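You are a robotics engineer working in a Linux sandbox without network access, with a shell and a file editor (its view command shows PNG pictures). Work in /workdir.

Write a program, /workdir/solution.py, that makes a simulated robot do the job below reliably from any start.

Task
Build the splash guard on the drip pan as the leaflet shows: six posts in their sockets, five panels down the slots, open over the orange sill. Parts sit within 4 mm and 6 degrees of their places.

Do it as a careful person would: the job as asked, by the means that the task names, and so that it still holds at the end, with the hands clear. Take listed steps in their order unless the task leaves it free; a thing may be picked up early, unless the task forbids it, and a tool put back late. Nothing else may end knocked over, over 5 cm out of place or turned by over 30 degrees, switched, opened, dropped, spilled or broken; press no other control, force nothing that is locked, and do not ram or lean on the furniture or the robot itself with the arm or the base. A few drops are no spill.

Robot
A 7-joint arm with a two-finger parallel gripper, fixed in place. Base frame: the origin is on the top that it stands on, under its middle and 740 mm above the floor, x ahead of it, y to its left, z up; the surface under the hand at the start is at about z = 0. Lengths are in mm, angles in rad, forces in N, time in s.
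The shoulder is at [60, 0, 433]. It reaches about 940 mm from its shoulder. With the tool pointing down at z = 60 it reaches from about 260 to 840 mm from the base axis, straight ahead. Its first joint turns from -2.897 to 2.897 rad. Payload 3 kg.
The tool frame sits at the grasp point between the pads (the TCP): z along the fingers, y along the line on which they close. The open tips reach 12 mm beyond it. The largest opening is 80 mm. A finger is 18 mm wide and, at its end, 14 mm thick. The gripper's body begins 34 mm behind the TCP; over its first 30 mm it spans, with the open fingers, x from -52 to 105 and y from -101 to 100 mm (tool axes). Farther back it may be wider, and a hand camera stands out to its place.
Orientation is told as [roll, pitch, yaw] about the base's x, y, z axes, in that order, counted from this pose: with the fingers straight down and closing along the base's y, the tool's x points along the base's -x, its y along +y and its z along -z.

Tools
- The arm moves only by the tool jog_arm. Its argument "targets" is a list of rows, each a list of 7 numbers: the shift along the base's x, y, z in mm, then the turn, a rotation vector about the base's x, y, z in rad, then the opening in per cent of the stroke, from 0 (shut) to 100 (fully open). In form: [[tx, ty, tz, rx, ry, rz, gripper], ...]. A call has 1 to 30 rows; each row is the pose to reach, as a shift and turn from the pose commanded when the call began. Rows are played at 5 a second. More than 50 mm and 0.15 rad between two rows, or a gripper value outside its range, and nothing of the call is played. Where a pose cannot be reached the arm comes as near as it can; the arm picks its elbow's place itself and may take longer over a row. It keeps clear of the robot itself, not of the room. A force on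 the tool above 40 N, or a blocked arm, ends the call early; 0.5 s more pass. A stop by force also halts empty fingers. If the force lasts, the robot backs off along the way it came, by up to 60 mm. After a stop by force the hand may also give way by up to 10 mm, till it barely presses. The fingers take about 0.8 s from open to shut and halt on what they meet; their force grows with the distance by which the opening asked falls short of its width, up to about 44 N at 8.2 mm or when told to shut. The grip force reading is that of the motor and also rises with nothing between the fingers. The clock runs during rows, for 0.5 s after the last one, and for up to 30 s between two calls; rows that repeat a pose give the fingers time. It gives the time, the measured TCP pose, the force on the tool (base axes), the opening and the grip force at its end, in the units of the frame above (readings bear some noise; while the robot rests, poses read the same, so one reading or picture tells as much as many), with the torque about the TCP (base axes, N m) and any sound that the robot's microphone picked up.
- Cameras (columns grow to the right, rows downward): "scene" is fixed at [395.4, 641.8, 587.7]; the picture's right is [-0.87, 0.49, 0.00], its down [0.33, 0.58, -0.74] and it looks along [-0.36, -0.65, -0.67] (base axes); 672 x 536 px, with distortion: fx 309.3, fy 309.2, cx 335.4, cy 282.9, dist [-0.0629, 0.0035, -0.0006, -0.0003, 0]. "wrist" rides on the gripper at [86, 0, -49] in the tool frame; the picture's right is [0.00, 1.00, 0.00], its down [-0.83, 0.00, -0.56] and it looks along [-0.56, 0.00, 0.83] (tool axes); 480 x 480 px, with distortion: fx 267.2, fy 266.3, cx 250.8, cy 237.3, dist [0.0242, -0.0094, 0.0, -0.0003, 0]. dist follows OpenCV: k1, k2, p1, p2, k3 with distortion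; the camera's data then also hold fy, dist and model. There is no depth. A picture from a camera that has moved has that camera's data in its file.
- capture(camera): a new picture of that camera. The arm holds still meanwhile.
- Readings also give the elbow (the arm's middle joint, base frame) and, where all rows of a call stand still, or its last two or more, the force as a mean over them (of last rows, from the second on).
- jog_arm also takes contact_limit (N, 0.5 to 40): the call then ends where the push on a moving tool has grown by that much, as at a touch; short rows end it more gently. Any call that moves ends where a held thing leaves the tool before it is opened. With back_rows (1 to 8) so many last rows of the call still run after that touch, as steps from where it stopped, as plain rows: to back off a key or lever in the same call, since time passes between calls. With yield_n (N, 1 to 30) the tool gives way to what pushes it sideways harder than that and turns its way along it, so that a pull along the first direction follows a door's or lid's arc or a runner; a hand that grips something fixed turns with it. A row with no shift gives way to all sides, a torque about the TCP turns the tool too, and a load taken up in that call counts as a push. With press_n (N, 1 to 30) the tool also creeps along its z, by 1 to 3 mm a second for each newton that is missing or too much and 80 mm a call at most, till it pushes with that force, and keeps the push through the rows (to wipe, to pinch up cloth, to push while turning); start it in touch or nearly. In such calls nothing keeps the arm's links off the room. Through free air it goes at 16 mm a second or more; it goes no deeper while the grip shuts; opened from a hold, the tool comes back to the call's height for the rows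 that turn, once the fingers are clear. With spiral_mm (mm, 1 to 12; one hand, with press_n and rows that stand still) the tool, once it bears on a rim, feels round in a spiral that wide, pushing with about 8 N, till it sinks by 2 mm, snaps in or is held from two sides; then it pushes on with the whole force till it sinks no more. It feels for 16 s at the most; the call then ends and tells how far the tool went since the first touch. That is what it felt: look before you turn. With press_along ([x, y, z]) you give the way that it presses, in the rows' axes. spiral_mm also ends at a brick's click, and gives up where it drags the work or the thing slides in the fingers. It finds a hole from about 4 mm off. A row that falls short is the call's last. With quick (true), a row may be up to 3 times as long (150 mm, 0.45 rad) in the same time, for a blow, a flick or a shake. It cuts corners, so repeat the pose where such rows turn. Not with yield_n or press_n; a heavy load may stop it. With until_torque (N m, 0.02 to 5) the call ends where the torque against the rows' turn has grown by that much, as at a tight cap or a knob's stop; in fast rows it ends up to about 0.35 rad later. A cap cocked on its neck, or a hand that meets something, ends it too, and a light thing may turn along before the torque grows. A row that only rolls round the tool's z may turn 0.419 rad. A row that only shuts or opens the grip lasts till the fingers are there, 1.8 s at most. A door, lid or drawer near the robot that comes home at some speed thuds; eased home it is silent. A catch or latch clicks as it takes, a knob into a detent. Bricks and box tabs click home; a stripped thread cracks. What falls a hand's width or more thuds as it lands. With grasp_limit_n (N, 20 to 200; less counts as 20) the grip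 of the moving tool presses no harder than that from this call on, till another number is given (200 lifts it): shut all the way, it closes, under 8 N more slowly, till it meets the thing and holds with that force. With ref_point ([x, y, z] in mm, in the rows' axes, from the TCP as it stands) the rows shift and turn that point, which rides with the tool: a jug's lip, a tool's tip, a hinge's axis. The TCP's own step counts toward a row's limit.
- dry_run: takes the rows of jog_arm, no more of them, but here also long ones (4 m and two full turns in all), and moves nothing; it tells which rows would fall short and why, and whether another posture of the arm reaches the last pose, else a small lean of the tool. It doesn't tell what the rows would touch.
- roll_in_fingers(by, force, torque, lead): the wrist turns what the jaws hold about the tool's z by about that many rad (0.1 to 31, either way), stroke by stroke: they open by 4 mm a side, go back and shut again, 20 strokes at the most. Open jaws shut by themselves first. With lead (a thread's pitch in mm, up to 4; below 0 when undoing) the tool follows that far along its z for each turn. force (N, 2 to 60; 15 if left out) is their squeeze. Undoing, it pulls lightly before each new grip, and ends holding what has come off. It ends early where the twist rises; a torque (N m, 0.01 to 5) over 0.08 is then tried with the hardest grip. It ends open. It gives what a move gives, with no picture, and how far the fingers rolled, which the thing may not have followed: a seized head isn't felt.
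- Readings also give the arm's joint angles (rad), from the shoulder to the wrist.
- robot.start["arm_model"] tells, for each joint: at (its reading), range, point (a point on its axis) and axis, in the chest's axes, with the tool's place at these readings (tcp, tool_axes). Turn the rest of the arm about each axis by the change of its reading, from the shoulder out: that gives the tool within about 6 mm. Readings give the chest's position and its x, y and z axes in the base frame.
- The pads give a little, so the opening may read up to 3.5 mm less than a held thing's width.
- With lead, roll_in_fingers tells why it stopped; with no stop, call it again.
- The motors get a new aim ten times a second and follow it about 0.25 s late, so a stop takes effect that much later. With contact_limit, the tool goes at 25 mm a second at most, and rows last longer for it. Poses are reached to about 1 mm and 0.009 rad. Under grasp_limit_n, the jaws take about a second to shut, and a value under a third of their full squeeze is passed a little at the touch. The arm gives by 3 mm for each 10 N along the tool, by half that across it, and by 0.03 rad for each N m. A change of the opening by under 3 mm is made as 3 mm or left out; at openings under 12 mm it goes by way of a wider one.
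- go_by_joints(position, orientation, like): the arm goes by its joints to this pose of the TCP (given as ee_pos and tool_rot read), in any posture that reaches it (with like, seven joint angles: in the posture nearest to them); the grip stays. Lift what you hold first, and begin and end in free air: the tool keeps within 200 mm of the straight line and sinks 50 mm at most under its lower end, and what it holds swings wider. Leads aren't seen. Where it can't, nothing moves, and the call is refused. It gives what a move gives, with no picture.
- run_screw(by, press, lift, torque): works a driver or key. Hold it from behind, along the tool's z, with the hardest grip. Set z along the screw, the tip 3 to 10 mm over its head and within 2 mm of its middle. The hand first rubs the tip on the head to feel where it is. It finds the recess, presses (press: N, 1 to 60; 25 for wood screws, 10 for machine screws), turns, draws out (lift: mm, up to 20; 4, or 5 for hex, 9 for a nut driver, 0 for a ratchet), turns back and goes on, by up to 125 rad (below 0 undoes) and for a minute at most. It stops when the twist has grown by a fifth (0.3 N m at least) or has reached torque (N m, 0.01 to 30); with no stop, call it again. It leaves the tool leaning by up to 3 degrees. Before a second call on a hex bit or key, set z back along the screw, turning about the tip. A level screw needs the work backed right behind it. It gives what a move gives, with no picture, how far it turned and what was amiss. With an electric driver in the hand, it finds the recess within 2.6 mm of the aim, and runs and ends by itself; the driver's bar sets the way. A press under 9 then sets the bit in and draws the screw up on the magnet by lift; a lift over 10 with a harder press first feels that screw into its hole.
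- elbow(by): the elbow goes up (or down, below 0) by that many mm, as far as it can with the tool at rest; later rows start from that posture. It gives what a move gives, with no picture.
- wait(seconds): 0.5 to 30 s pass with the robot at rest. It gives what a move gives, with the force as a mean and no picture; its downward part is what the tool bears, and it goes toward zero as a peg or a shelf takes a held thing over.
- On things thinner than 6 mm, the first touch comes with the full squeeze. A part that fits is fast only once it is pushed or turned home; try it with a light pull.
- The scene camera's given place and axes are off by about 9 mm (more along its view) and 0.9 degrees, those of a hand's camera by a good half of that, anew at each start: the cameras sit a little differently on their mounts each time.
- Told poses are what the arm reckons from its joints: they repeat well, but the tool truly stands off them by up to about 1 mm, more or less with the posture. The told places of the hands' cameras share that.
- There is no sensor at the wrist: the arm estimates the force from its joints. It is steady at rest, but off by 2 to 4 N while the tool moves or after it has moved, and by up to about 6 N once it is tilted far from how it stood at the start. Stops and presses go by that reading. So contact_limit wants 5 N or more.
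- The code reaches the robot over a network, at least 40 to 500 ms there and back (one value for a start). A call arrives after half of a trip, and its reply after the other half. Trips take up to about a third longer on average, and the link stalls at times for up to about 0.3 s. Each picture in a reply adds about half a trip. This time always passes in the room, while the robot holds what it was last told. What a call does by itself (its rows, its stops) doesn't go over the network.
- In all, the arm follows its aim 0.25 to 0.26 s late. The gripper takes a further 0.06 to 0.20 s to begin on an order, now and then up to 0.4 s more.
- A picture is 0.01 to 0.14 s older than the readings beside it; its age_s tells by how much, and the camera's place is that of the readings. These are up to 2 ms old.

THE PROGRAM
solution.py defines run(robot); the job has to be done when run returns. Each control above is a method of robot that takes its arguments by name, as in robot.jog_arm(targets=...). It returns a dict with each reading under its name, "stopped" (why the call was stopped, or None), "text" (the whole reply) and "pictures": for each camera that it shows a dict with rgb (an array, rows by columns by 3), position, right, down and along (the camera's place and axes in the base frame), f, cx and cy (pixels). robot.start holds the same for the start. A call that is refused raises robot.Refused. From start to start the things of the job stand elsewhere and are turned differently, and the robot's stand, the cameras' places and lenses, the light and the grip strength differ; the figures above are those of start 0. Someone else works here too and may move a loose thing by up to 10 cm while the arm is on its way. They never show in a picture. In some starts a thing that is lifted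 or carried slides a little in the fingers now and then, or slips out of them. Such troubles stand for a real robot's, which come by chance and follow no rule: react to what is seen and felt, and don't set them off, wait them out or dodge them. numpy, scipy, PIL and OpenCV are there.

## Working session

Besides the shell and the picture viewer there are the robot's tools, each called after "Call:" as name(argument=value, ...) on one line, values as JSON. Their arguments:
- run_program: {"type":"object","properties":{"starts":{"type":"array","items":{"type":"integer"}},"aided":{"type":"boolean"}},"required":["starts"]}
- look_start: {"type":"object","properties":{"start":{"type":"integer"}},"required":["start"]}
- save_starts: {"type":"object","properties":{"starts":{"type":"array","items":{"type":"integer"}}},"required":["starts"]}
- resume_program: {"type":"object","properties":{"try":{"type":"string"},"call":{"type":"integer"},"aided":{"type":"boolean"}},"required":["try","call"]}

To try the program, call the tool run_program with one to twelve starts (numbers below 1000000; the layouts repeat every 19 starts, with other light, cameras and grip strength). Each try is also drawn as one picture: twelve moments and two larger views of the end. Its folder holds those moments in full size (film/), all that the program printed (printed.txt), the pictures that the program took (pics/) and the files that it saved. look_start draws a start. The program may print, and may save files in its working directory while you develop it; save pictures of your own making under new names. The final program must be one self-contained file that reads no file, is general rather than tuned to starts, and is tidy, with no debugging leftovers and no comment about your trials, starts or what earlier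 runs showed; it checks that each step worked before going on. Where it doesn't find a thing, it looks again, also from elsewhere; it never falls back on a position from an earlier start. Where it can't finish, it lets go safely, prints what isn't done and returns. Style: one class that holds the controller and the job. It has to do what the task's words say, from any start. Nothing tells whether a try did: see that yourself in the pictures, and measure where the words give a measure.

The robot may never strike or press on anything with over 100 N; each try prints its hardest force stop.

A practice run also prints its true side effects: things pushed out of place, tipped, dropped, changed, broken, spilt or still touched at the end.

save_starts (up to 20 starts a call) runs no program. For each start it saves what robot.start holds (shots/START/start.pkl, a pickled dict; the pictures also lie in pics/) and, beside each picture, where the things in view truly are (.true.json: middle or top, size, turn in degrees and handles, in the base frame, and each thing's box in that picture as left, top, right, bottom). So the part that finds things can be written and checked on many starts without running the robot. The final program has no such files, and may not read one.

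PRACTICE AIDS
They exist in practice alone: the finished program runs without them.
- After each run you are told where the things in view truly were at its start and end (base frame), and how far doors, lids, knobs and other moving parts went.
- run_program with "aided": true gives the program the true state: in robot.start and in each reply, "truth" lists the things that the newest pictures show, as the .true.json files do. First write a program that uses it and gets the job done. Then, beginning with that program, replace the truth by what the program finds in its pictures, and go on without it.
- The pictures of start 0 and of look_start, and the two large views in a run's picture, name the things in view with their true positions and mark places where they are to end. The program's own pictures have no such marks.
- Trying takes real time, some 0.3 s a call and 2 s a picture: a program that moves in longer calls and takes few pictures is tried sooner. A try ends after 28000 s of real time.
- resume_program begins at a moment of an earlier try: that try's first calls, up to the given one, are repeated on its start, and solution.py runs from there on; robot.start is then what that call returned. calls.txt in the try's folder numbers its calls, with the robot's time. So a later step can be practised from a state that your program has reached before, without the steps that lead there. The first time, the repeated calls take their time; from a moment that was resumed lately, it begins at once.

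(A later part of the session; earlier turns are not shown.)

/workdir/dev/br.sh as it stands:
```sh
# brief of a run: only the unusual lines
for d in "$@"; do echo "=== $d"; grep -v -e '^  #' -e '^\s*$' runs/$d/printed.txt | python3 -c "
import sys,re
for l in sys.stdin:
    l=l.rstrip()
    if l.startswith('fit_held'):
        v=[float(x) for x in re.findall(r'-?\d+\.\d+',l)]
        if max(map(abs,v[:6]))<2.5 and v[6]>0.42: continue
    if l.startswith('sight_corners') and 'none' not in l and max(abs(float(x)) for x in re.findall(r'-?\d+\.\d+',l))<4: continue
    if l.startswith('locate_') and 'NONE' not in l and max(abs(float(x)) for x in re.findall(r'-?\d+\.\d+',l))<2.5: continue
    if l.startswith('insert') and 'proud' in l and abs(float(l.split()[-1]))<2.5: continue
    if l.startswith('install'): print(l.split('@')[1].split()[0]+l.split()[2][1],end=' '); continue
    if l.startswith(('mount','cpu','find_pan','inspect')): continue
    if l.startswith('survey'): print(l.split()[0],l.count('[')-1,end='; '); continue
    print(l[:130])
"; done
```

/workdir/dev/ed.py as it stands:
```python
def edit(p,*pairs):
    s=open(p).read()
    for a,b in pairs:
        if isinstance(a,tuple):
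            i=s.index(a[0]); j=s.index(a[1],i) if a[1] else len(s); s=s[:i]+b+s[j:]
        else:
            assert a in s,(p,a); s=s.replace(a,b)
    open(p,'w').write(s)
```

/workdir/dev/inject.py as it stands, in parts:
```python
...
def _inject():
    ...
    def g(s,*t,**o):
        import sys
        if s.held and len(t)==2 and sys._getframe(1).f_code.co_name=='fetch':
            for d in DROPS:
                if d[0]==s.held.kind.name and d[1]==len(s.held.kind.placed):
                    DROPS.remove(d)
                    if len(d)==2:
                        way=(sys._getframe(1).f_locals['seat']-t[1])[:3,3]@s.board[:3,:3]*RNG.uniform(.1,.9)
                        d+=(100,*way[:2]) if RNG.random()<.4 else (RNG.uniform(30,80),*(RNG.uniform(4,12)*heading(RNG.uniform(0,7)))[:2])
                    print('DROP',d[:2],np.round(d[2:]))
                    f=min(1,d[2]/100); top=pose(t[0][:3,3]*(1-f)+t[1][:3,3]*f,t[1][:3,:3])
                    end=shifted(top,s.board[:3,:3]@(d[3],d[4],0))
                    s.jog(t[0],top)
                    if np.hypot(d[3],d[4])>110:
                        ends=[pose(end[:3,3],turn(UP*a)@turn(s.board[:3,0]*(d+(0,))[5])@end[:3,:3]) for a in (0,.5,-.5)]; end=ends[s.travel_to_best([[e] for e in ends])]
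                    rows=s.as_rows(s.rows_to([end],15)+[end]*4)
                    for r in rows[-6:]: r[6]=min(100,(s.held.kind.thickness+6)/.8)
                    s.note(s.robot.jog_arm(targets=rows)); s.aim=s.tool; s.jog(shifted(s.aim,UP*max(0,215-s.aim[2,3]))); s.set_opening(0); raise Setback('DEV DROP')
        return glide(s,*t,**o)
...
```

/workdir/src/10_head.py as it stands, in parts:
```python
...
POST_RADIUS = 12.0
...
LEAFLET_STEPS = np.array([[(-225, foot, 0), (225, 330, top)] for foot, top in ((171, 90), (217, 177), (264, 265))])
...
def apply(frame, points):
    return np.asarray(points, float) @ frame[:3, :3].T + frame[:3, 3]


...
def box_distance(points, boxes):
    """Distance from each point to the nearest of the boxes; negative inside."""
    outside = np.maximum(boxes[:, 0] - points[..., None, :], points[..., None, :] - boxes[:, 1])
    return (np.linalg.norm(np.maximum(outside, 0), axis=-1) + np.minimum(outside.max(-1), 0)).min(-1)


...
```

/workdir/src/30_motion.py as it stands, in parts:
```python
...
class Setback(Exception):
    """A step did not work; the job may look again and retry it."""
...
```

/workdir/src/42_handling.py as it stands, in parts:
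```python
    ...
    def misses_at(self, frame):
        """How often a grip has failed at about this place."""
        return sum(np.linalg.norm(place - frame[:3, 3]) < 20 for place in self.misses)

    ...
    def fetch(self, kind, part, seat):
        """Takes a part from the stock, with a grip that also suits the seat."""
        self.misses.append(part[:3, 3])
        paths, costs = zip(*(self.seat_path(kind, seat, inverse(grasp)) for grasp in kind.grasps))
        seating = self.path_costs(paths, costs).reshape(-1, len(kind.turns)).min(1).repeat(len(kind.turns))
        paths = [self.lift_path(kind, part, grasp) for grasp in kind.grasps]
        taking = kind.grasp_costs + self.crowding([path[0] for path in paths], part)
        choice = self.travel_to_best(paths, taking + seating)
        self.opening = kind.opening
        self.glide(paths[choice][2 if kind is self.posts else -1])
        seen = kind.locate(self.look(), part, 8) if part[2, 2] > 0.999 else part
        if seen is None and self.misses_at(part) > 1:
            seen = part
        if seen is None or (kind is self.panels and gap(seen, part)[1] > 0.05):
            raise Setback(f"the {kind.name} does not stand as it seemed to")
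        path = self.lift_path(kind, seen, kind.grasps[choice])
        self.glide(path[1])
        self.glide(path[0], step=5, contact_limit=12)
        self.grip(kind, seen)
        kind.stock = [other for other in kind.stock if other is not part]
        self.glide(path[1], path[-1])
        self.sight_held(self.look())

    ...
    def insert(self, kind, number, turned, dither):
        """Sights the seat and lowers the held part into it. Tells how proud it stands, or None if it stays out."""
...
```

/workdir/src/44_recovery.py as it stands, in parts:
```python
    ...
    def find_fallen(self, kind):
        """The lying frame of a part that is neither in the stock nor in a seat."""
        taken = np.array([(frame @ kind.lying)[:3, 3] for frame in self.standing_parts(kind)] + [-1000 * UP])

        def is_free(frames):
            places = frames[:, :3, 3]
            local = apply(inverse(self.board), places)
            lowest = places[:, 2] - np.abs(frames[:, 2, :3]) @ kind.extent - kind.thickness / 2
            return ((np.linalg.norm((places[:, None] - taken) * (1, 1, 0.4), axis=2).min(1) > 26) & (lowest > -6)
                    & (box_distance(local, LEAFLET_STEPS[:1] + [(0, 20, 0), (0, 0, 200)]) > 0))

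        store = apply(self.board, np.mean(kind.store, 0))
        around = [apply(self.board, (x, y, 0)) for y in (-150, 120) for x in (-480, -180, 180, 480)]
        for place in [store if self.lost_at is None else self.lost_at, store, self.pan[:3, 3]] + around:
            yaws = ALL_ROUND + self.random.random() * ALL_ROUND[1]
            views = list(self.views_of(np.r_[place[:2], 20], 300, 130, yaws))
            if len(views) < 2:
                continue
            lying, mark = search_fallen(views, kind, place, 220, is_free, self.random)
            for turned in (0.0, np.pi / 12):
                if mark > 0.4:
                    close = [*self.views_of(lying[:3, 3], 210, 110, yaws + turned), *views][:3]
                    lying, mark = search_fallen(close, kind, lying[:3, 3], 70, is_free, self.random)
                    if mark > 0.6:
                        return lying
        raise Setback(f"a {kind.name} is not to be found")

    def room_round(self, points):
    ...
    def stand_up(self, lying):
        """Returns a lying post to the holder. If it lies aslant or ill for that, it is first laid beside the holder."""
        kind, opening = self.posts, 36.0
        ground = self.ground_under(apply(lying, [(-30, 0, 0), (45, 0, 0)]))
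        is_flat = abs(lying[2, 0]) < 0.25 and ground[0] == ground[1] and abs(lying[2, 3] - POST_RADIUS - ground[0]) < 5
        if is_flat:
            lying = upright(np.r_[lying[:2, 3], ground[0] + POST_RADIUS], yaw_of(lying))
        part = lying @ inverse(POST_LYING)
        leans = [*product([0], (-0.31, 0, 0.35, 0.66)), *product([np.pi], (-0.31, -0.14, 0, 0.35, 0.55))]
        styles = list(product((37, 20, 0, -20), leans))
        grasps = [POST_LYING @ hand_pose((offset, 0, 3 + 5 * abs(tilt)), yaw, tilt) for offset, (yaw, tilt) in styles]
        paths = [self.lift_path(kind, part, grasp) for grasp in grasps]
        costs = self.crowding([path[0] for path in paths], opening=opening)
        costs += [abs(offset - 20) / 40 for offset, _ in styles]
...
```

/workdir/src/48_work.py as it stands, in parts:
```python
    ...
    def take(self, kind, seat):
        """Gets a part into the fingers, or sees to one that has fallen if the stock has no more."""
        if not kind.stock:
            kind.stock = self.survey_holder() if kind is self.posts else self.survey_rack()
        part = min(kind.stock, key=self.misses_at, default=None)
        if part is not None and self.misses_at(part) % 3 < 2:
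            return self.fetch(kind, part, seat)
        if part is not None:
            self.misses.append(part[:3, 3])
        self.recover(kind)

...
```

```bash
cd /workdir; sh dev/br.sh $(ls runs | grep ^055) | cut -c1-200 | grep -v "^set_down\|^stand_up" | uniq | awk '/search_fallen/{ if ($0 ~ /mark 0\.[0-5]/) {c++; next} } {print}' | cut -c1-190
```

```text
=== 055_start117
survey_holder@5 6; survey_holder@18 6; 37o DROP ('post', 1) [55. -3. -8.]
Setback: DEV DROP.
survey_holder@57 4; 75o 94o 113o 132o survey_holder@138 0; search_fallen@144 n=3 ([661.2, -452.9, 19.5], [0.0, 6.1, -143.0]) mark 0.91 truth ([664.0, -450.0, 20.0], 90, 127.0)
search_fallen@150 n=3 ([662.2, -452.7, 21.1], [-0.0, 0.2, -142.9]) mark 0.87 truth ([664.0, -450.0, 20.0], 90, 127.0)
survey_holder@170 0; search_fallen@176 n=3 ([737.5, -194.7, 19.5], [0.0, 8.9, -0.7]) mark 0.92 truth ([736.0, -195.0, 20.0], 90, -91.0)
search_fallen@182 n=3 ([738.1, -194.1, 20.1], [0.0, 2.6, 0.1]) mark 0.86 truth ([736.0, -195.0, 20.0], 90, -91.0)
survey_holder@198 1; 216o survey_rack@218 5; 237a DROP ('panel', 1) [79.  5.  2.]
Setback: DEV DROP.
survey_rack@254 4; 274a 294a 314a 333a The splash guard is built.
=== 055_start118
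survey_holder@4 6; survey_holder@18 6; 36o 54o 73o DROP ('post', 3) [100. 269. -89.]
ODD 83 ['heard: thud']
Setback: DEV DROP.
survey_holder@94 2; 113o 132o survey_holder@138 0; search_fallen@144 n=3 ([468.2, -266.9, 69.3], [-0.0, 88.0, -56.4]) mark 0.62 truth []
search_fallen@150 n=3 ([469.1, -267.9, 60.5], [-0.0, -87.5, -88.4]) mark 0.73 truth []
Setback: no posture of the arm gets there.
survey_holder@159 0; search_fallen@165 n=3 ([469.5, -267.5, 60.5], [-0.0, -89.4, -147.6]) mark 0.77 truth []
search_fallen@171 n=3 ([469.9, -267.3, 59.9], [-0.0, -89.0, 1.1]) mark 0.78 truth []
survey_holder@192 0; search_fallen@198 n=3 ([733.3, -192.6, 19.4], [0.0, 2.6, -179.9]) mark 0.88 truth ([733.0, -194.0, 20.0], 90, 90.0)
search_fallen@204 n=3 ([733.8, -192.0, 19.9], [0.0, 1.1, 179.7]) mark 0.77 truth ([733.0, -194.0, 20.0], 90, 90.0)
survey_holder@222 1; 240o survey_rack@242 5; DROP ('panel', 0) [70.  5. -2.]
Setback: DEV DROP.
survey_rack@262 4; fit_held@272 top [0.3, 1.8, -0.4] low [0.3, 2.5, -0.4] share 0.53 tilt 0 x 0
281a 299a 317a 336a survey_rack@339 1; locate_panel@344 NONE
Setback: the panel does not stand as it seemed to.
survey_rack@357 0; search_fallen@364 n=3 ([108.9, -404.8, 29.5], [1.6, 13.2, 1.1]) mark 0.91 truth ([110.0, -405.0, 26.0], 90, -180.0)
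search_fallen@370 n=3 ([108.1, -404.8, 26.7], [1.4, -16.4, -179.6]) mark 0.96 truth ([110.0, -405.0, 26.0], 90, -180.0)
drag@377 w=0.0
survey_rack@382 0; search_fallen@390 n=3 ([115.8, -396.1, 31.6], [0.6, -0.4, 0.3]) mark 1.00 truth ([115.0, -395.0, 30.0], 90, -180.0)
search_fallen@396 n=3 ([115.7, -395.9, 30.8], [-0.0, -0.2, 0.2]) mark 1.00 truth ([115.0, -395.0, 30.0], 90, -180.0)
fit_held@409 top [0.9, -0.0, -3.9] low [1.2, 0.0, -3.0] share 0.70 tilt 0 x 0
pinch@409 w=79.4
insert@416 proud 41.8
lower@425 press 1.6
427a The splash guard is built.
=== 055_start119
survey_holder@5 6; survey_holder@17 6; DROP ('post', 0) [79.  9. -4.]
ODD 26 ['heard: thud']
Setback: DEV DROP.
survey_holder@37 5; 55o 73o 91o fit_held@105 top [0.1, 0.0, -0.1] low [0.0, 0.1, -0.1] share 0.39 tilt 32 x 7
110o 130o survey_holder@136 0; search_fallen@142 n=3 ([616.9, -286.5, 36.8], [0.0, -1.3, -18.2]) mark 0.85 truth ([615.0, -285.0, 38.0], 90, -109.0)
search_fallen@148 n=3 ([613.0, -283.8, 34.6], [0.0, -23.6, -27.7]) mark 0.82 truth ([615.0, -285.0, 38.0], 90, -109.0)
Setback: the post does not come to rest.
put_back@168 done
survey_holder@176 0; search_fallen@182 n=3 ([613.0, -284.6, 36.5], [0.0, -15.6, -24.3]) mark 0.91 truth ([614.0, -285.0, 38.0], 90, -118.0)
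search_fallen@188 n=3 ([616.6, -289.2, 32.5], [-0.0, 0.4, -29.5]) mark 0.80 truth ([614.0, -285.0, 38.0], 90, -118.0)
Setback: no posture of the arm gets there.
survey_holder@197 0; search_fallen@203 n=3 ([612.5, -285.2, 37.8], [-0.0, -12.7, -29.7]) mark 0.81 truth ([614.0, -285.0, 38.0], 90, -118.0)
search_fallen@209 n=3 ([616.1, -286.9, 36.8], [-0.0, -1.4, -27.9]) mark 0.82 truth ([614.0, -285.0, 38.0], 90, -118.0)
survey_holder@225 1; 243o survey_rack@245 5; DROP ('panel', 0) [100. -57. -25.]
ODD 255 ['heard: thud']
Setback: DEV DROP.
survey_rack@267 4; Setback: the panel is not in the fingers.
survey_rack@284 4; 302a Setback: the panel is not in the fingers.
survey_rack@320 3; 338a 357a locate_panel@361 NONE
Setback: stopped in row 7: the force on the tool changed by as much as was asked; the commanded pose now lies on the row's line, a
survey_rack@371 1; locate_panel@375 NONE
Setback: the panel does not stand as it seemed to.
survey_rack@382 1; locate_panel@386 NONE
Setback: the panel is not in the fingers.
survey_rack@397 1; search_fallen@406 n=3 ([95.9, -376.5, 56.1], [47.3, 18.0, -5.4]) mark 0.98 truth ([96.0, -377.0, 56.0], 43, 175.0)
search_fallen@412 n=3 ([95.1, -376.3, 57.7], [-48.3, -16.9, 174.7]) mark 0.95 truth ([96.0, -377.0, 56.0], 43, 175.0)
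Setback: the panel is not in the fingers.
survey_rack@426 2; search_fallen@433 n=3 ([102.9, -401.3, 26.8], [5.9, 12.6, 17.5]) mark 0.99 truth ([103.0, -401.0, 26.0], 86, -164.0)
search_fallen@439 n=3 ([104.1, -399.5, 24.3], [2.0, 13.0, 15.6]) mark 0.98 truth ([103.0, -401.0, 26.0], 86, -164.0)
drag@446 w=0.0
survey_rack@449 2; insert@465 proud 28.4
lower@476 press 1.5
478a locate_panel@486 NONE
Setback: the panel is not in the fingers.
ODD 490 ['out of reach, approached as far as the arm can: row 3 (row 3: joint 4 at its end (1 is at the shoulder); short by 26.0 m
survey_rack@495 1; locate_panel@501 NONE
Setback: the panel is not in the fingers.
ODD 505 ['out of reach, approached as far as the arm can: row 3 (row 3: joint 4 at its end (1 is at the shoulder); short by 23.0 m
search_fallen@516 n=2 ([33.9, -17.8, 42.9], [19.5, -35.4, -130.1]) mark 0.62 truth ([62.0, -400.0, 27.0], 93, -169.0)
Setback: no posture of the arm gets there.
survey_rack@526 1; locate_panel@532 NONE
Setback: the panel is not in the fingers.
ODD 536 ['out of reach, approached as far as the arm can: row 3 (row 3: joint 4 at its end (1 is at the shoulder); short by 23.0 m
survey_rack@541 1; locate_panel@547 NONE
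Setback: the panel is not in the fingers.
ODD 551 ['out of reach, approached as far as the arm can: row 3 (row 3: joint 4 at its end (1 is at the shoulder); short by 23.0 m
survey_rack@556 1; search_fallen@561 n=2 ([5.9, -39.7, 66.9], [-8.2, 38.0, 69.6]) mark 0.62 truth ([62.0, -400.0, 27.0], 93, -169.0)
search_fallen@561 n=2 ([24.1, -27.3, 52.3], [11.7, -37.7, -123.1]) mark 0.65 truth ([62.0, -400.0, 27.0], 93, -169.0)
Setback: no posture of the arm gets there.
survey_rack@570 1; locate_panel@576 NONE
Setback: the panel is not in the fingers.
ODD 580 ['out of reach, approached as far as the arm can: row 3 (row 3: joint 4 at its end (1 is at the shoulder); short by 23.0 m
survey_rack@585 1; locate_panel@591 NONE
Setback: the panel is not in the fingers.
ODD 595 ['out of reach, approached as far as the arm can: row 3 (row 3: joint 4 at its end (1 is at the shoulder); short by 23.0 m
survey_rack@600 1; search_fallen@606 n=2 ([26.2, -22.5, 49.2], [17.0, -35.5, -128.2]) mark 0.64 truth ([62.0, -400.0, 27.0], 93, -169.0)
search_fallen@606 n=2 ([13.0, -38.9, 62.8], [38.2, 14.7, 155.6]) mark 0.64 truth ([62.0, -400.0, 27.0], 93, -169.0)
Setback: no posture of the arm gets there.
survey_rack@616 1; locate_panel@622 NONE
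Setback: the panel is not in the fingers.
ODD 626 ['out of reach, approached as far as the arm can: row 3 (row 3: joint 4 at its end (1 is at the shoulder); short by 23.0 m
survey_rack@631 1; locate_panel@637 NONE
Setback: the panel is not in the fingers.
ODD 641 ['out of reach, approached as far as the arm can: row 3 (row 3: joint 4 at its end (1 is at the shoulder); short by 23.0 m
search_fallen@652 n=2 ([32.3, -35.2, 56.2], [-3.8, 40.6, 72.7]) mark 0.64 truth ([62.0, -400.0, 27.0], 93, -169.0)
Setback: no posture of the arm gets there.
put_back@655 done
Not done: not in place: panel 1.
=== 055_start120
survey_holder@5 6; survey_holder@17 6; 36o DROP ('post', 1) [ 74. -11.   1.]
ODD 46 ['heard: thud']
Setback: DEV DROP.
survey_holder@57 4; 77o fit_held@91 top [0.1, 0.0, -0.1] low [0.1, -0.2, -0.1] share 0.42 tilt 22 x 5
96o 115o 134o survey_holder@140 0; search_fallen@146 n=3 ([643.5, 130.1, 19.8], [0.0, 10.7, -135.8]) mark 0.78 truth ([647.0, 130.0, 26.0], 96, -38.0)
search_fallen@152 n=3 ([648.3, 131.7, 25.7], [-0.0, -4.1, -132.6]) mark 0.86 truth ([647.0, 130.0, 26.0], 96, -38.0)
survey_holder@171 0; search_fallen@177 n=3 ([585.5, 309.2, 21.9], [-0.0, -9.7, -135.7]) mark 0.92 truth ([586.0, 307.0, 20.0], 90, -45.0)
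search_fallen@183 n=3 ([586.2, 308.4, 19.1], [0.0, -5.6, -133.3]) mark 0.86 truth ([586.0, 307.0, 20.0], 90, -45.0)
survey_holder@198 1; 216o survey_rack@218 5; 238a DROP ('panel', 1) [35.  8. -1.]
Setback: DEV DROP.
survey_rack@256 4; 277a 298a 319a insert@335 proud 17.6
lower@343 press 1.8
345a The splash guard is built.
=== 055_start121
survey_holder@5 6; survey_holder@19 6; ODD 29 ['heard: thud', 'stopped: the held thing left the tool; the commanded pose is now the measured one']
Setback: the held thing left the tool; the commanded pose is now the measured one.
survey_holder@40 5; 58o 76o 95o 114o DROP ('post', 4) [67.  2. -9.]
Setback: DEV DROP.
survey_holder@137 0; search_fallen@141 n=2 ([877.3, -534.8, 18.3], [0.0, -14.3, -157.7]) mark 0.89 truth ([880.0, -541.0, 12.0], 90, 127.0)
search_fallen@141 n=2 ([878.0, -541.1, 13.0], [-0.0, 3.0, -139.6]) mark 0.90 truth ([880.0, -541.0, 12.0], 90, 127.0)
Setback: no posture of the arm gets there.
survey_holder@152 0; search_fallen@158 n=3 ([877.1, -536.8, 16.0], [0.0, -0.7, -145.0]) mark 0.65 truth ([880.0, -541.0, 12.0], 90, 127.0)
search_fallen@158 n=3 ([878.1, -540.9, 11.0], [0.0, 0.3, -147.4]) mark 0.78 truth ([880.0, -541.0, 12.0], 90, 127.0)
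Setback: no posture of the arm gets there.
survey_holder@169 0; search_fallen@175 n=3 ([877.1, -539.5, 13.9], [0.0, 6.1, -139.7]) mark 0.81 truth ([880.0, -541.0, 12.0], 90, 127.0)
search_fallen@175 n=3 ([878.6, -542.0, 10.4], [0.0, 4.2, -142.3]) mark 0.82 truth ([880.0, -541.0, 12.0], 90, 127.0)
Setback: no posture of the arm gets there.
survey_holder@186 0; search_fallen@192 n=3 ([877.0, -536.4, 16.2], [0.0, -10.8, -156.3]) mark 0.75 truth ([880.0, -541.0, 12.0], 90, 127.0)
search_fallen@192 n=3 ([877.8, -536.9, 15.8], [0.0, -10.6, -155.8]) mark 0.74 truth ([880.0, -541.0, 12.0], 90, 127.0)
Setback: no posture of the arm gets there.
survey_holder@203 0; search_fallen@209 n=3 ([878.4, -540.7, 11.9], [0.0, -2.2, -149.1]) mark 0.72 truth ([880.0, -541.0, 12.0], 90, 127.0)
search_fallen@209 n=3 ([878.1, -542.0, 10.0], [0.0, 4.9, -142.6]) mark 0.78 truth ([880.0, -541.0, 12.0], 90, 127.0)
Setback: no posture of the arm gets there.
survey_holder@220 0; search_fallen@226 n=3 ([876.9, -540.0, 12.3], [0.0, 3.5, -144.1]) mark 0.78 truth ([880.0, -541.0, 12.0], 90, 127.0)
search_fallen@226 n=3 ([878.1, -542.3, 10.2], [0.0, 4.5, -142.3]) mark 0.79 truth ([880.0, -541.0, 12.0], 90, 127.0)
Setback: no posture of the arm gets there.
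survey_holder@237 0; search_fallen@243 n=3 ([878.3, -538.6, 11.6], [-0.0, 6.7, 23.5]) mark 0.76 truth ([880.0, -541.0, 12.0], 90, 127.0)
search_fallen@243 n=3 ([877.6, -542.0, 11.5], [0.0, 5.4, -140.7]) mark 0.84 truth ([880.0, -541.0, 12.0], 90, 127.0)
Setback: no posture of the arm gets there.
survey_holder@254 0; search_fallen@260 n=3 ([877.8, -540.1, 14.0], [0.0, 4.8, -139.3]) mark 0.76 truth ([880.0, -541.0, 12.0], 90, 127.0)
search_fallen@260 n=3 ([877.1, -540.1, 13.7], [0.0, 6.7, -139.1]) mark 0.78 truth ([880.0, -541.0, 12.0], 90, 127.0)
Setback: no posture of the arm gets there.
survey_holder@271 0; search_fallen@277 n=3 ([877.0, -538.3, 16.4], [-0.0, -1.4, -145.3]) mark 0.81 truth ([880.0, -541.0, 12.0], 90, 127.0)
search_fallen@277 n=3 ([876.3, -540.3, 14.3], [0.0, 3.7, -139.8]) mark 0.83 truth ([880.0, -541.0, 12.0], 90, 127.0)
Setback: no posture of the arm gets there.
survey_holder@288 0; search_fallen@294 n=3 ([877.3, -540.2, 13.3], [0.0, 6.1, -138.4]) mark 0.69 truth ([880.0, -541.0, 12.0], 90, 127.0)
search_fallen@294 n=3 ([878.3, -540.5, 12.9], [0.0, 4.7, -141.1]) mark 0.69 truth ([880.0, -541.0, 12.0], 90, 127.0)
Setback: no posture of the arm gets there.
survey_holder@305 0; search_fallen@311 n=3 ([877.3, -540.0, 12.3], [0.0, -0.0, -147.6]) mark 0.77 truth ([880.0, -541.0, 12.0], 90, 127.0)
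search_fallen@311 n=3 ([878.6, -541.4, 10.4], [0.0, 3.5, -142.9]) mark 0.79 truth ([880.0, -541.0, 12.0], 90, 127.0)
Setback: no posture of the arm gets there.
put_back@312 done
Not done: not in place: post 3, post 4, panel 1, panel 2, panel 3, panel 4, panel 5.
=== 055_start122
survey_holder@4 6; survey_holder@18 6; DROP ('post', 0) [32. -3.  7.]
Setback: DEV DROP.
survey_holder@34 6; fit_held@43 top [1.1, -0.5, -0.7] low [2.6, 0.1, -0.7] share 0.66 tilt -0 x -0
52o 70o 88o 107o 126o 145o survey_rack@147 5; 165a 184a DROP ('panel', 2) [64.  6.  1.]
Setback: DEV DROP.
survey_rack@203 2; 222a 241a survey_rack@246 0; search_fallen@256 n=3 ([315.0, -127.1, 30.5], [0.8, -1.5, -129.5]) mark 1.00 truth ([315.0, -128.0, 30.0], 90, -130.0)
search_fallen@262 n=3 ([315.3, -127.4, 30.3], [0.3, -0.2, 50.4]) mark 1.00 truth ([315.0, -128.0, 30.0], 90, -130.0)
fit_held@275 top [1.9, -0.3, -2.8] low [1.8, -0.3, -3.0] share 0.74 tilt 5 x 0
pinch@275 w=79.4
insert@283 proud 41.2
lower@293 press 2.4
Setback: the panel is not seen in its seat.
The splash guard is built.
=== 055_start123
survey_holder@5 6; survey_holder@18 6; 36o 54o 72o DROP ('post', 3) [57.  7. -1.]
Setback: DEV DROP.
survey_holder@92 1; 111o survey_holder@118 0; search_fallen@124 n=3 ([873.8, 378.1, 17.2], [-0.0, 12.5, 35.4]) mark 0.76 truth ([977.0, 128.0, 12.0], 90, 135.0)
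search_fallen@124 n=3 ([874.1, 377.4, 17.5], [0.0, 11.6, 34.2]) mark 0.75 truth ([977.0, 128.0, 12.0], 90, 135.0)
Setback: no posture of the arm gets there.
survey_holder@133 0; search_fallen@139 n=3 ([977.9, 127.3, 10.8], [0.0, 2.6, 38.8]) mark 0.78 truth ([977.0, 128.0, 12.0], 90, 135.0)
search_fallen@139 n=3 ([979.0, 126.8, 9.8], [-0.0, 4.3, 37.2]) mark 0.79 truth ([977.0, 128.0, 12.0], 90, 135.0)
Setback: no posture of the arm gets there.
survey_holder@148 0; search_fallen@154 n=3 ([875.3, 378.3, 16.5], [0.0, 12.6, 34.4]) mark 0.80 truth ([977.0, 128.0, 12.0], 90, 135.0)
search_fallen@154 n=3 ([875.5, 378.2, 16.3], [0.0, 12.7, 34.4]) mark 0.80 truth ([977.0, 128.0, 12.0], 90, 135.0)
Setback: no posture of the arm gets there.
survey_holder@163 0; search_fallen@169 n=3 ([873.6, 378.9, 21.1], [0.0, -16.4, -142.1]) mark 0.75 truth ([977.0, 128.0, 12.0], 90, 135.0)
search_fallen@169 n=3 ([874.4, 380.0, 20.1], [0.0, -15.6, -142.9]) mark 0.75 truth ([977.0, 128.0, 12.0], 90, 135.0)
Setback: no posture of the arm gets there.
survey_holder@178 0; search_fallen@184 n=3 ([874.1, 380.1, 20.0], [-0.0, -14.7, -142.8]) mark 0.74 truth ([977.0, 128.0, 12.0], 90, 135.0)
search_fallen@184 n=3 ([874.6, 380.0, 20.0], [0.0, -15.2, -142.9]) mark 0.72 truth ([977.0, 128.0, 12.0], 90, 135.0)
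Setback: no posture of the arm gets there.
survey_holder@193 0; search_fallen@199 n=3 ([871.6, 377.3, 20.2], [0.0, 14.1, 34.9]) mark 0.78 truth ([977.0, 128.0, 12.0], 90, 135.0)
search_fallen@199 n=3 ([874.6, 380.0, 19.3], [0.0, -15.0, -143.4]) mark 0.73 truth ([977.0, 128.0, 12.0], 90, 135.0)
Setback: no posture of the arm gets there.
survey_holder@208 0; search_fallen@214 n=3 ([875.1, 377.7, 16.5], [0.0, 12.1, 33.8]) mark 0.80 truth ([977.0, 128.0, 12.0], 90, 135.0)
search_fallen@214 n=3 ([874.3, 376.8, 18.1], [0.0, 12.3, 34.0]) mark 0.78 truth ([977.0, 128.0, 12.0], 90, 135.0)
Setback: no posture of the arm gets there.
survey_holder@223 0; search_fallen@229 n=3 ([976.9, 127.4, 11.1], [0.0, -2.7, 44.8]) mark 0.88 truth ([977.0, 128.0, 12.0], 90, 135.0)
search_fallen@229 n=3 ([980.1, 126.4, 8.8], [0.0, 2.8, 39.5]) mark 0.92 truth ([977.0, 128.0, 12.0], 90, 135.0)
Setback: no posture of the arm gets there.
survey_holder@239 0; search_fallen@245 n=3 ([872.5, 377.7, 19.4], [0.0, 12.3, 35.7]) mark 0.76 truth ([977.0, 128.0, 12.0], 90, 135.0)
search_fallen@245 n=3 ([872.7, 377.8, 19.7], [0.0, 12.8, 35.6]) mark 0.76 truth ([977.0, 128.0, 12.0], 90, 135.0)
Setback: no posture of the arm gets there.
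survey_holder@254 0; search_fallen@260 n=3 ([972.0, 135.4, 17.7], [-0.0, 14.3, 23.1]) mark 0.80 truth ([977.0, 128.0, 12.0], 90, 135.0)
search_fallen@260 n=3 ([979.8, 126.0, 7.7], [-0.0, 1.8, 40.8]) mark 0.83 truth ([977.0, 128.0, 12.0], 90, 135.0)
Setback: no posture of the arm gets there.
survey_holder@269 0; search_fallen@275 n=3 ([874.4, 379.8, 20.0], [0.0, -14.6, -142.4]) mark 0.74 truth ([977.0, 128.0, 12.0], 90, 135.0)
search_fallen@275 n=3 ([874.7, 379.9, 20.0], [0.0, -14.1, -142.3]) mark 0.75 truth ([977.0, 128.0, 12.0], 90, 135.0)
Setback: no posture of the arm gets there.
survey_holder@284 0; search_fallen@290 n=3 ([873.9, 379.5, 20.1], [0.0, -14.8, -142.3]) mark 0.73 truth ([977.0, 128.0, 12.0], 90, 135.0)
search_fallen@290 n=3 ([874.2, 380.0, 20.0], [0.0, -14.4, -142.7]) mark 0.75 truth ([977.0, 128.0, 12.0], 90, 135.0)
Setback: no posture of the arm gets there.
put_back@291 done
Not done: not in place: post 1, post 6, panel 1, panel 2, panel 3, panel 4, panel 5.
=== 055_start124
survey_holder@8 6; survey_holder@20 6; 38o 56o 75o 94o DROP ('post', 4) [100. 388. -80.]
ODD 105 ['heard: thud']
Setback: DEV DROP.
survey_holder@117 1; fit_held@130 top [0.3, 0.1, -0.2] low [0.4, 0.0, -0.2] share 0.41 tilt 32 x 7
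135o survey_holder@141 0; search_fallen@148 n=3 ([398.4, -235.3, 24.2], [0.0, 8.0, -31.6]) mark 0.89 truth ([397.0, -236.0, 26.0], 90, -120.0)
search_fallen@154 n=3 ([395.5, -234.5, 25.7], [0.0, -0.6, -31.9]) mark 0.73 truth ([397.0, -236.0, 26.0], 90, -120.0)
survey_holder@173 0; search_fallen@179 n=3 ([690.1, -191.9, 20.4], [-0.0, -0.3, -1.3]) mark 0.86 truth ([690.0, -194.0, 20.0], 90, -89.0)
search_fallen@185 n=3 ([692.4, -191.5, 20.0], [0.0, -0.0, 1.6]) mark 0.72 truth ([690.0, -194.0, 20.0], 90, -89.0)
survey_holder@201 1; 219o survey_rack@221 5; DROP ('panel', 0) [71.  3.  3.]
Setback: DEV DROP.
survey_rack@239 5; 259a 277a 300a 321a 341a The splash guard is built.
```

```bash
cd /workdir && python3 - <<'EOF'
import sys; sys.path.insert(0,'dev')
from ed import edit
edit('src/44_recovery.py',
('''                    & (box_distance(local, LEAFLET_STEPS[:1] + [(0, 20, 0), (0, 0, 200)]) > 0))
''','''                    & (box_distance(local, LEAFLET_STEPS[:1] + [(0, 20, 0), (0, 0, 200)]) > 0)
                    & (np.linalg.norm((places - self.chain.points[0])[:, :2], axis=1) > 150))
'''),
('''        store = apply(self.board, np.mean(kind.store, 0))
''','''        best, best_mark, store = None, 0.6, apply(self.board, np.mean(kind.store, 0))
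'''),
('''                    if mark > 0.6:
                        return lying
        raise Setback(f"a {kind.name} is not to be found")
''','''                    if mark > best_mark:
                        best, best_mark = lying, mark
                    if best_mark > 0.7:
                        return best
        if best is None:
            raise Setback(f"a {kind.name} is not to be found")
        return best
'''),
('''        is_flat = abs(lying[2, 0]) < 0.25 and ground[0] == ground[1] and abs(lying[2, 3] - POST_RADIUS - ground[0]) < 5
''','''        is_flat = ground[0] == ground[1] and lying[2, 3] < ground[0] + POST_RADIUS + 5
'''))
edit('src/48_work.py',('self.misses_at(part) % 3 < 2','self.misses_at(part) % 5 < 2'))
edit('src/42_handling.py',('if seen is None and self.misses_at(part) > 1:','if seen is None and self.misses_at(part) % 5 == 2:'))
EOF
cat >> dev/br.sh <<'EOF'
EOF
python3 - <<'EOF'
s=open('/workdir/dev/br.sh').read()
s=s.replace("    print(l[:130])","""    if l.startswith(('set_down','stand_up')) or 'DEV DROP' in l or 'thud' in l and 'stopped' not in l: continue
    if l.startswith('search_fallen'):
        v=[float(x) for x in re.findall(r'-?\\d+\\.\\d+',l)]
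        if v[6]>0.55: print('f'+l.split()[0][13:],*[round(x) for x in v[:6]],v[6],'T',*[round(x) for x in v[7:10]],end='; ')
        continue
    print(l[:110])""").replace("print(l.split()[0],l.count('[')-1,end='; ')","print('s%d'%(l.count('[')-1),end='; ')")
open('/workdir/dev/br.sh','w').write(s)
EOF
sh dev/br.sh 055_start124; grep -n "seen is None" -B3 -A3 src/42_handling.py
```

```text
=== 055_start124
s6; s6; 38o 56o 75o 94o DROP ('post', 4) [100. 388. -80.]
s1; fit_held@130 top [0.3, 0.1, -0.2] low [0.4, 0.0, -0.2] share 0.41 tilt 32 x 7
135o s0; f@148 398 -235 24 0 8 -32 0.89 T 397 -236 26; f@154 396 -234 26 0 -1 -32 0.73 T 397 -236 26; s0; f@179 690 -192 20 0 0 -1 0.86 T 690 -194 20; f@185 692 -192 20 0 0 2 0.72 T 690 -194 20; s1; 219o s5; DROP ('panel', 0) [71.  3.  3.]
s5; 259a 277a 300a 321a 341a The splash guard is built.
27-        self.opening = kind.opening
28-        self.glide(paths[choice][2 if kind is self.posts else -1])
29-        seen = kind.locate(self.look(), part, 8) if part[2, 2] > 0.999 else part
30:        if seen is None and self.misses_at(part) % 5 == 2:
31-            seen = part
32:        if seen is None or (kind is self.panels and gap(seen, part)[1] > 0.05):
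33-            raise Setback(f"the {kind.name} does not stand as it seemed to")
34-        path = self.lift_path(kind, seen, kind.grasps[choice])
35-        self.glide(path[1])
```

```bash
cd /workdir && python3 - <<'EOF'
import sys; sys.path.insert(0,'dev')
from ed import edit
edit('src/44_recovery.py',('lying[2, 3] < ground[0] + POST_RADIUS + 5','-9 < lying[2, 3] - POST_RADIUS - ground[0] < 5'))
EOF
python3 dev/mk.py drops="['panel']"; sed -i 's/RNG.uniform(30,80)/RNG.uniform(55,90)/' dev/inject.py; python3 dev/mk.py drops="['panel']"
```

```text
DROPS=['panel']
STOP=99
RESUME=None
DROPS=['panel']
STOP=99
RESUME=None
```

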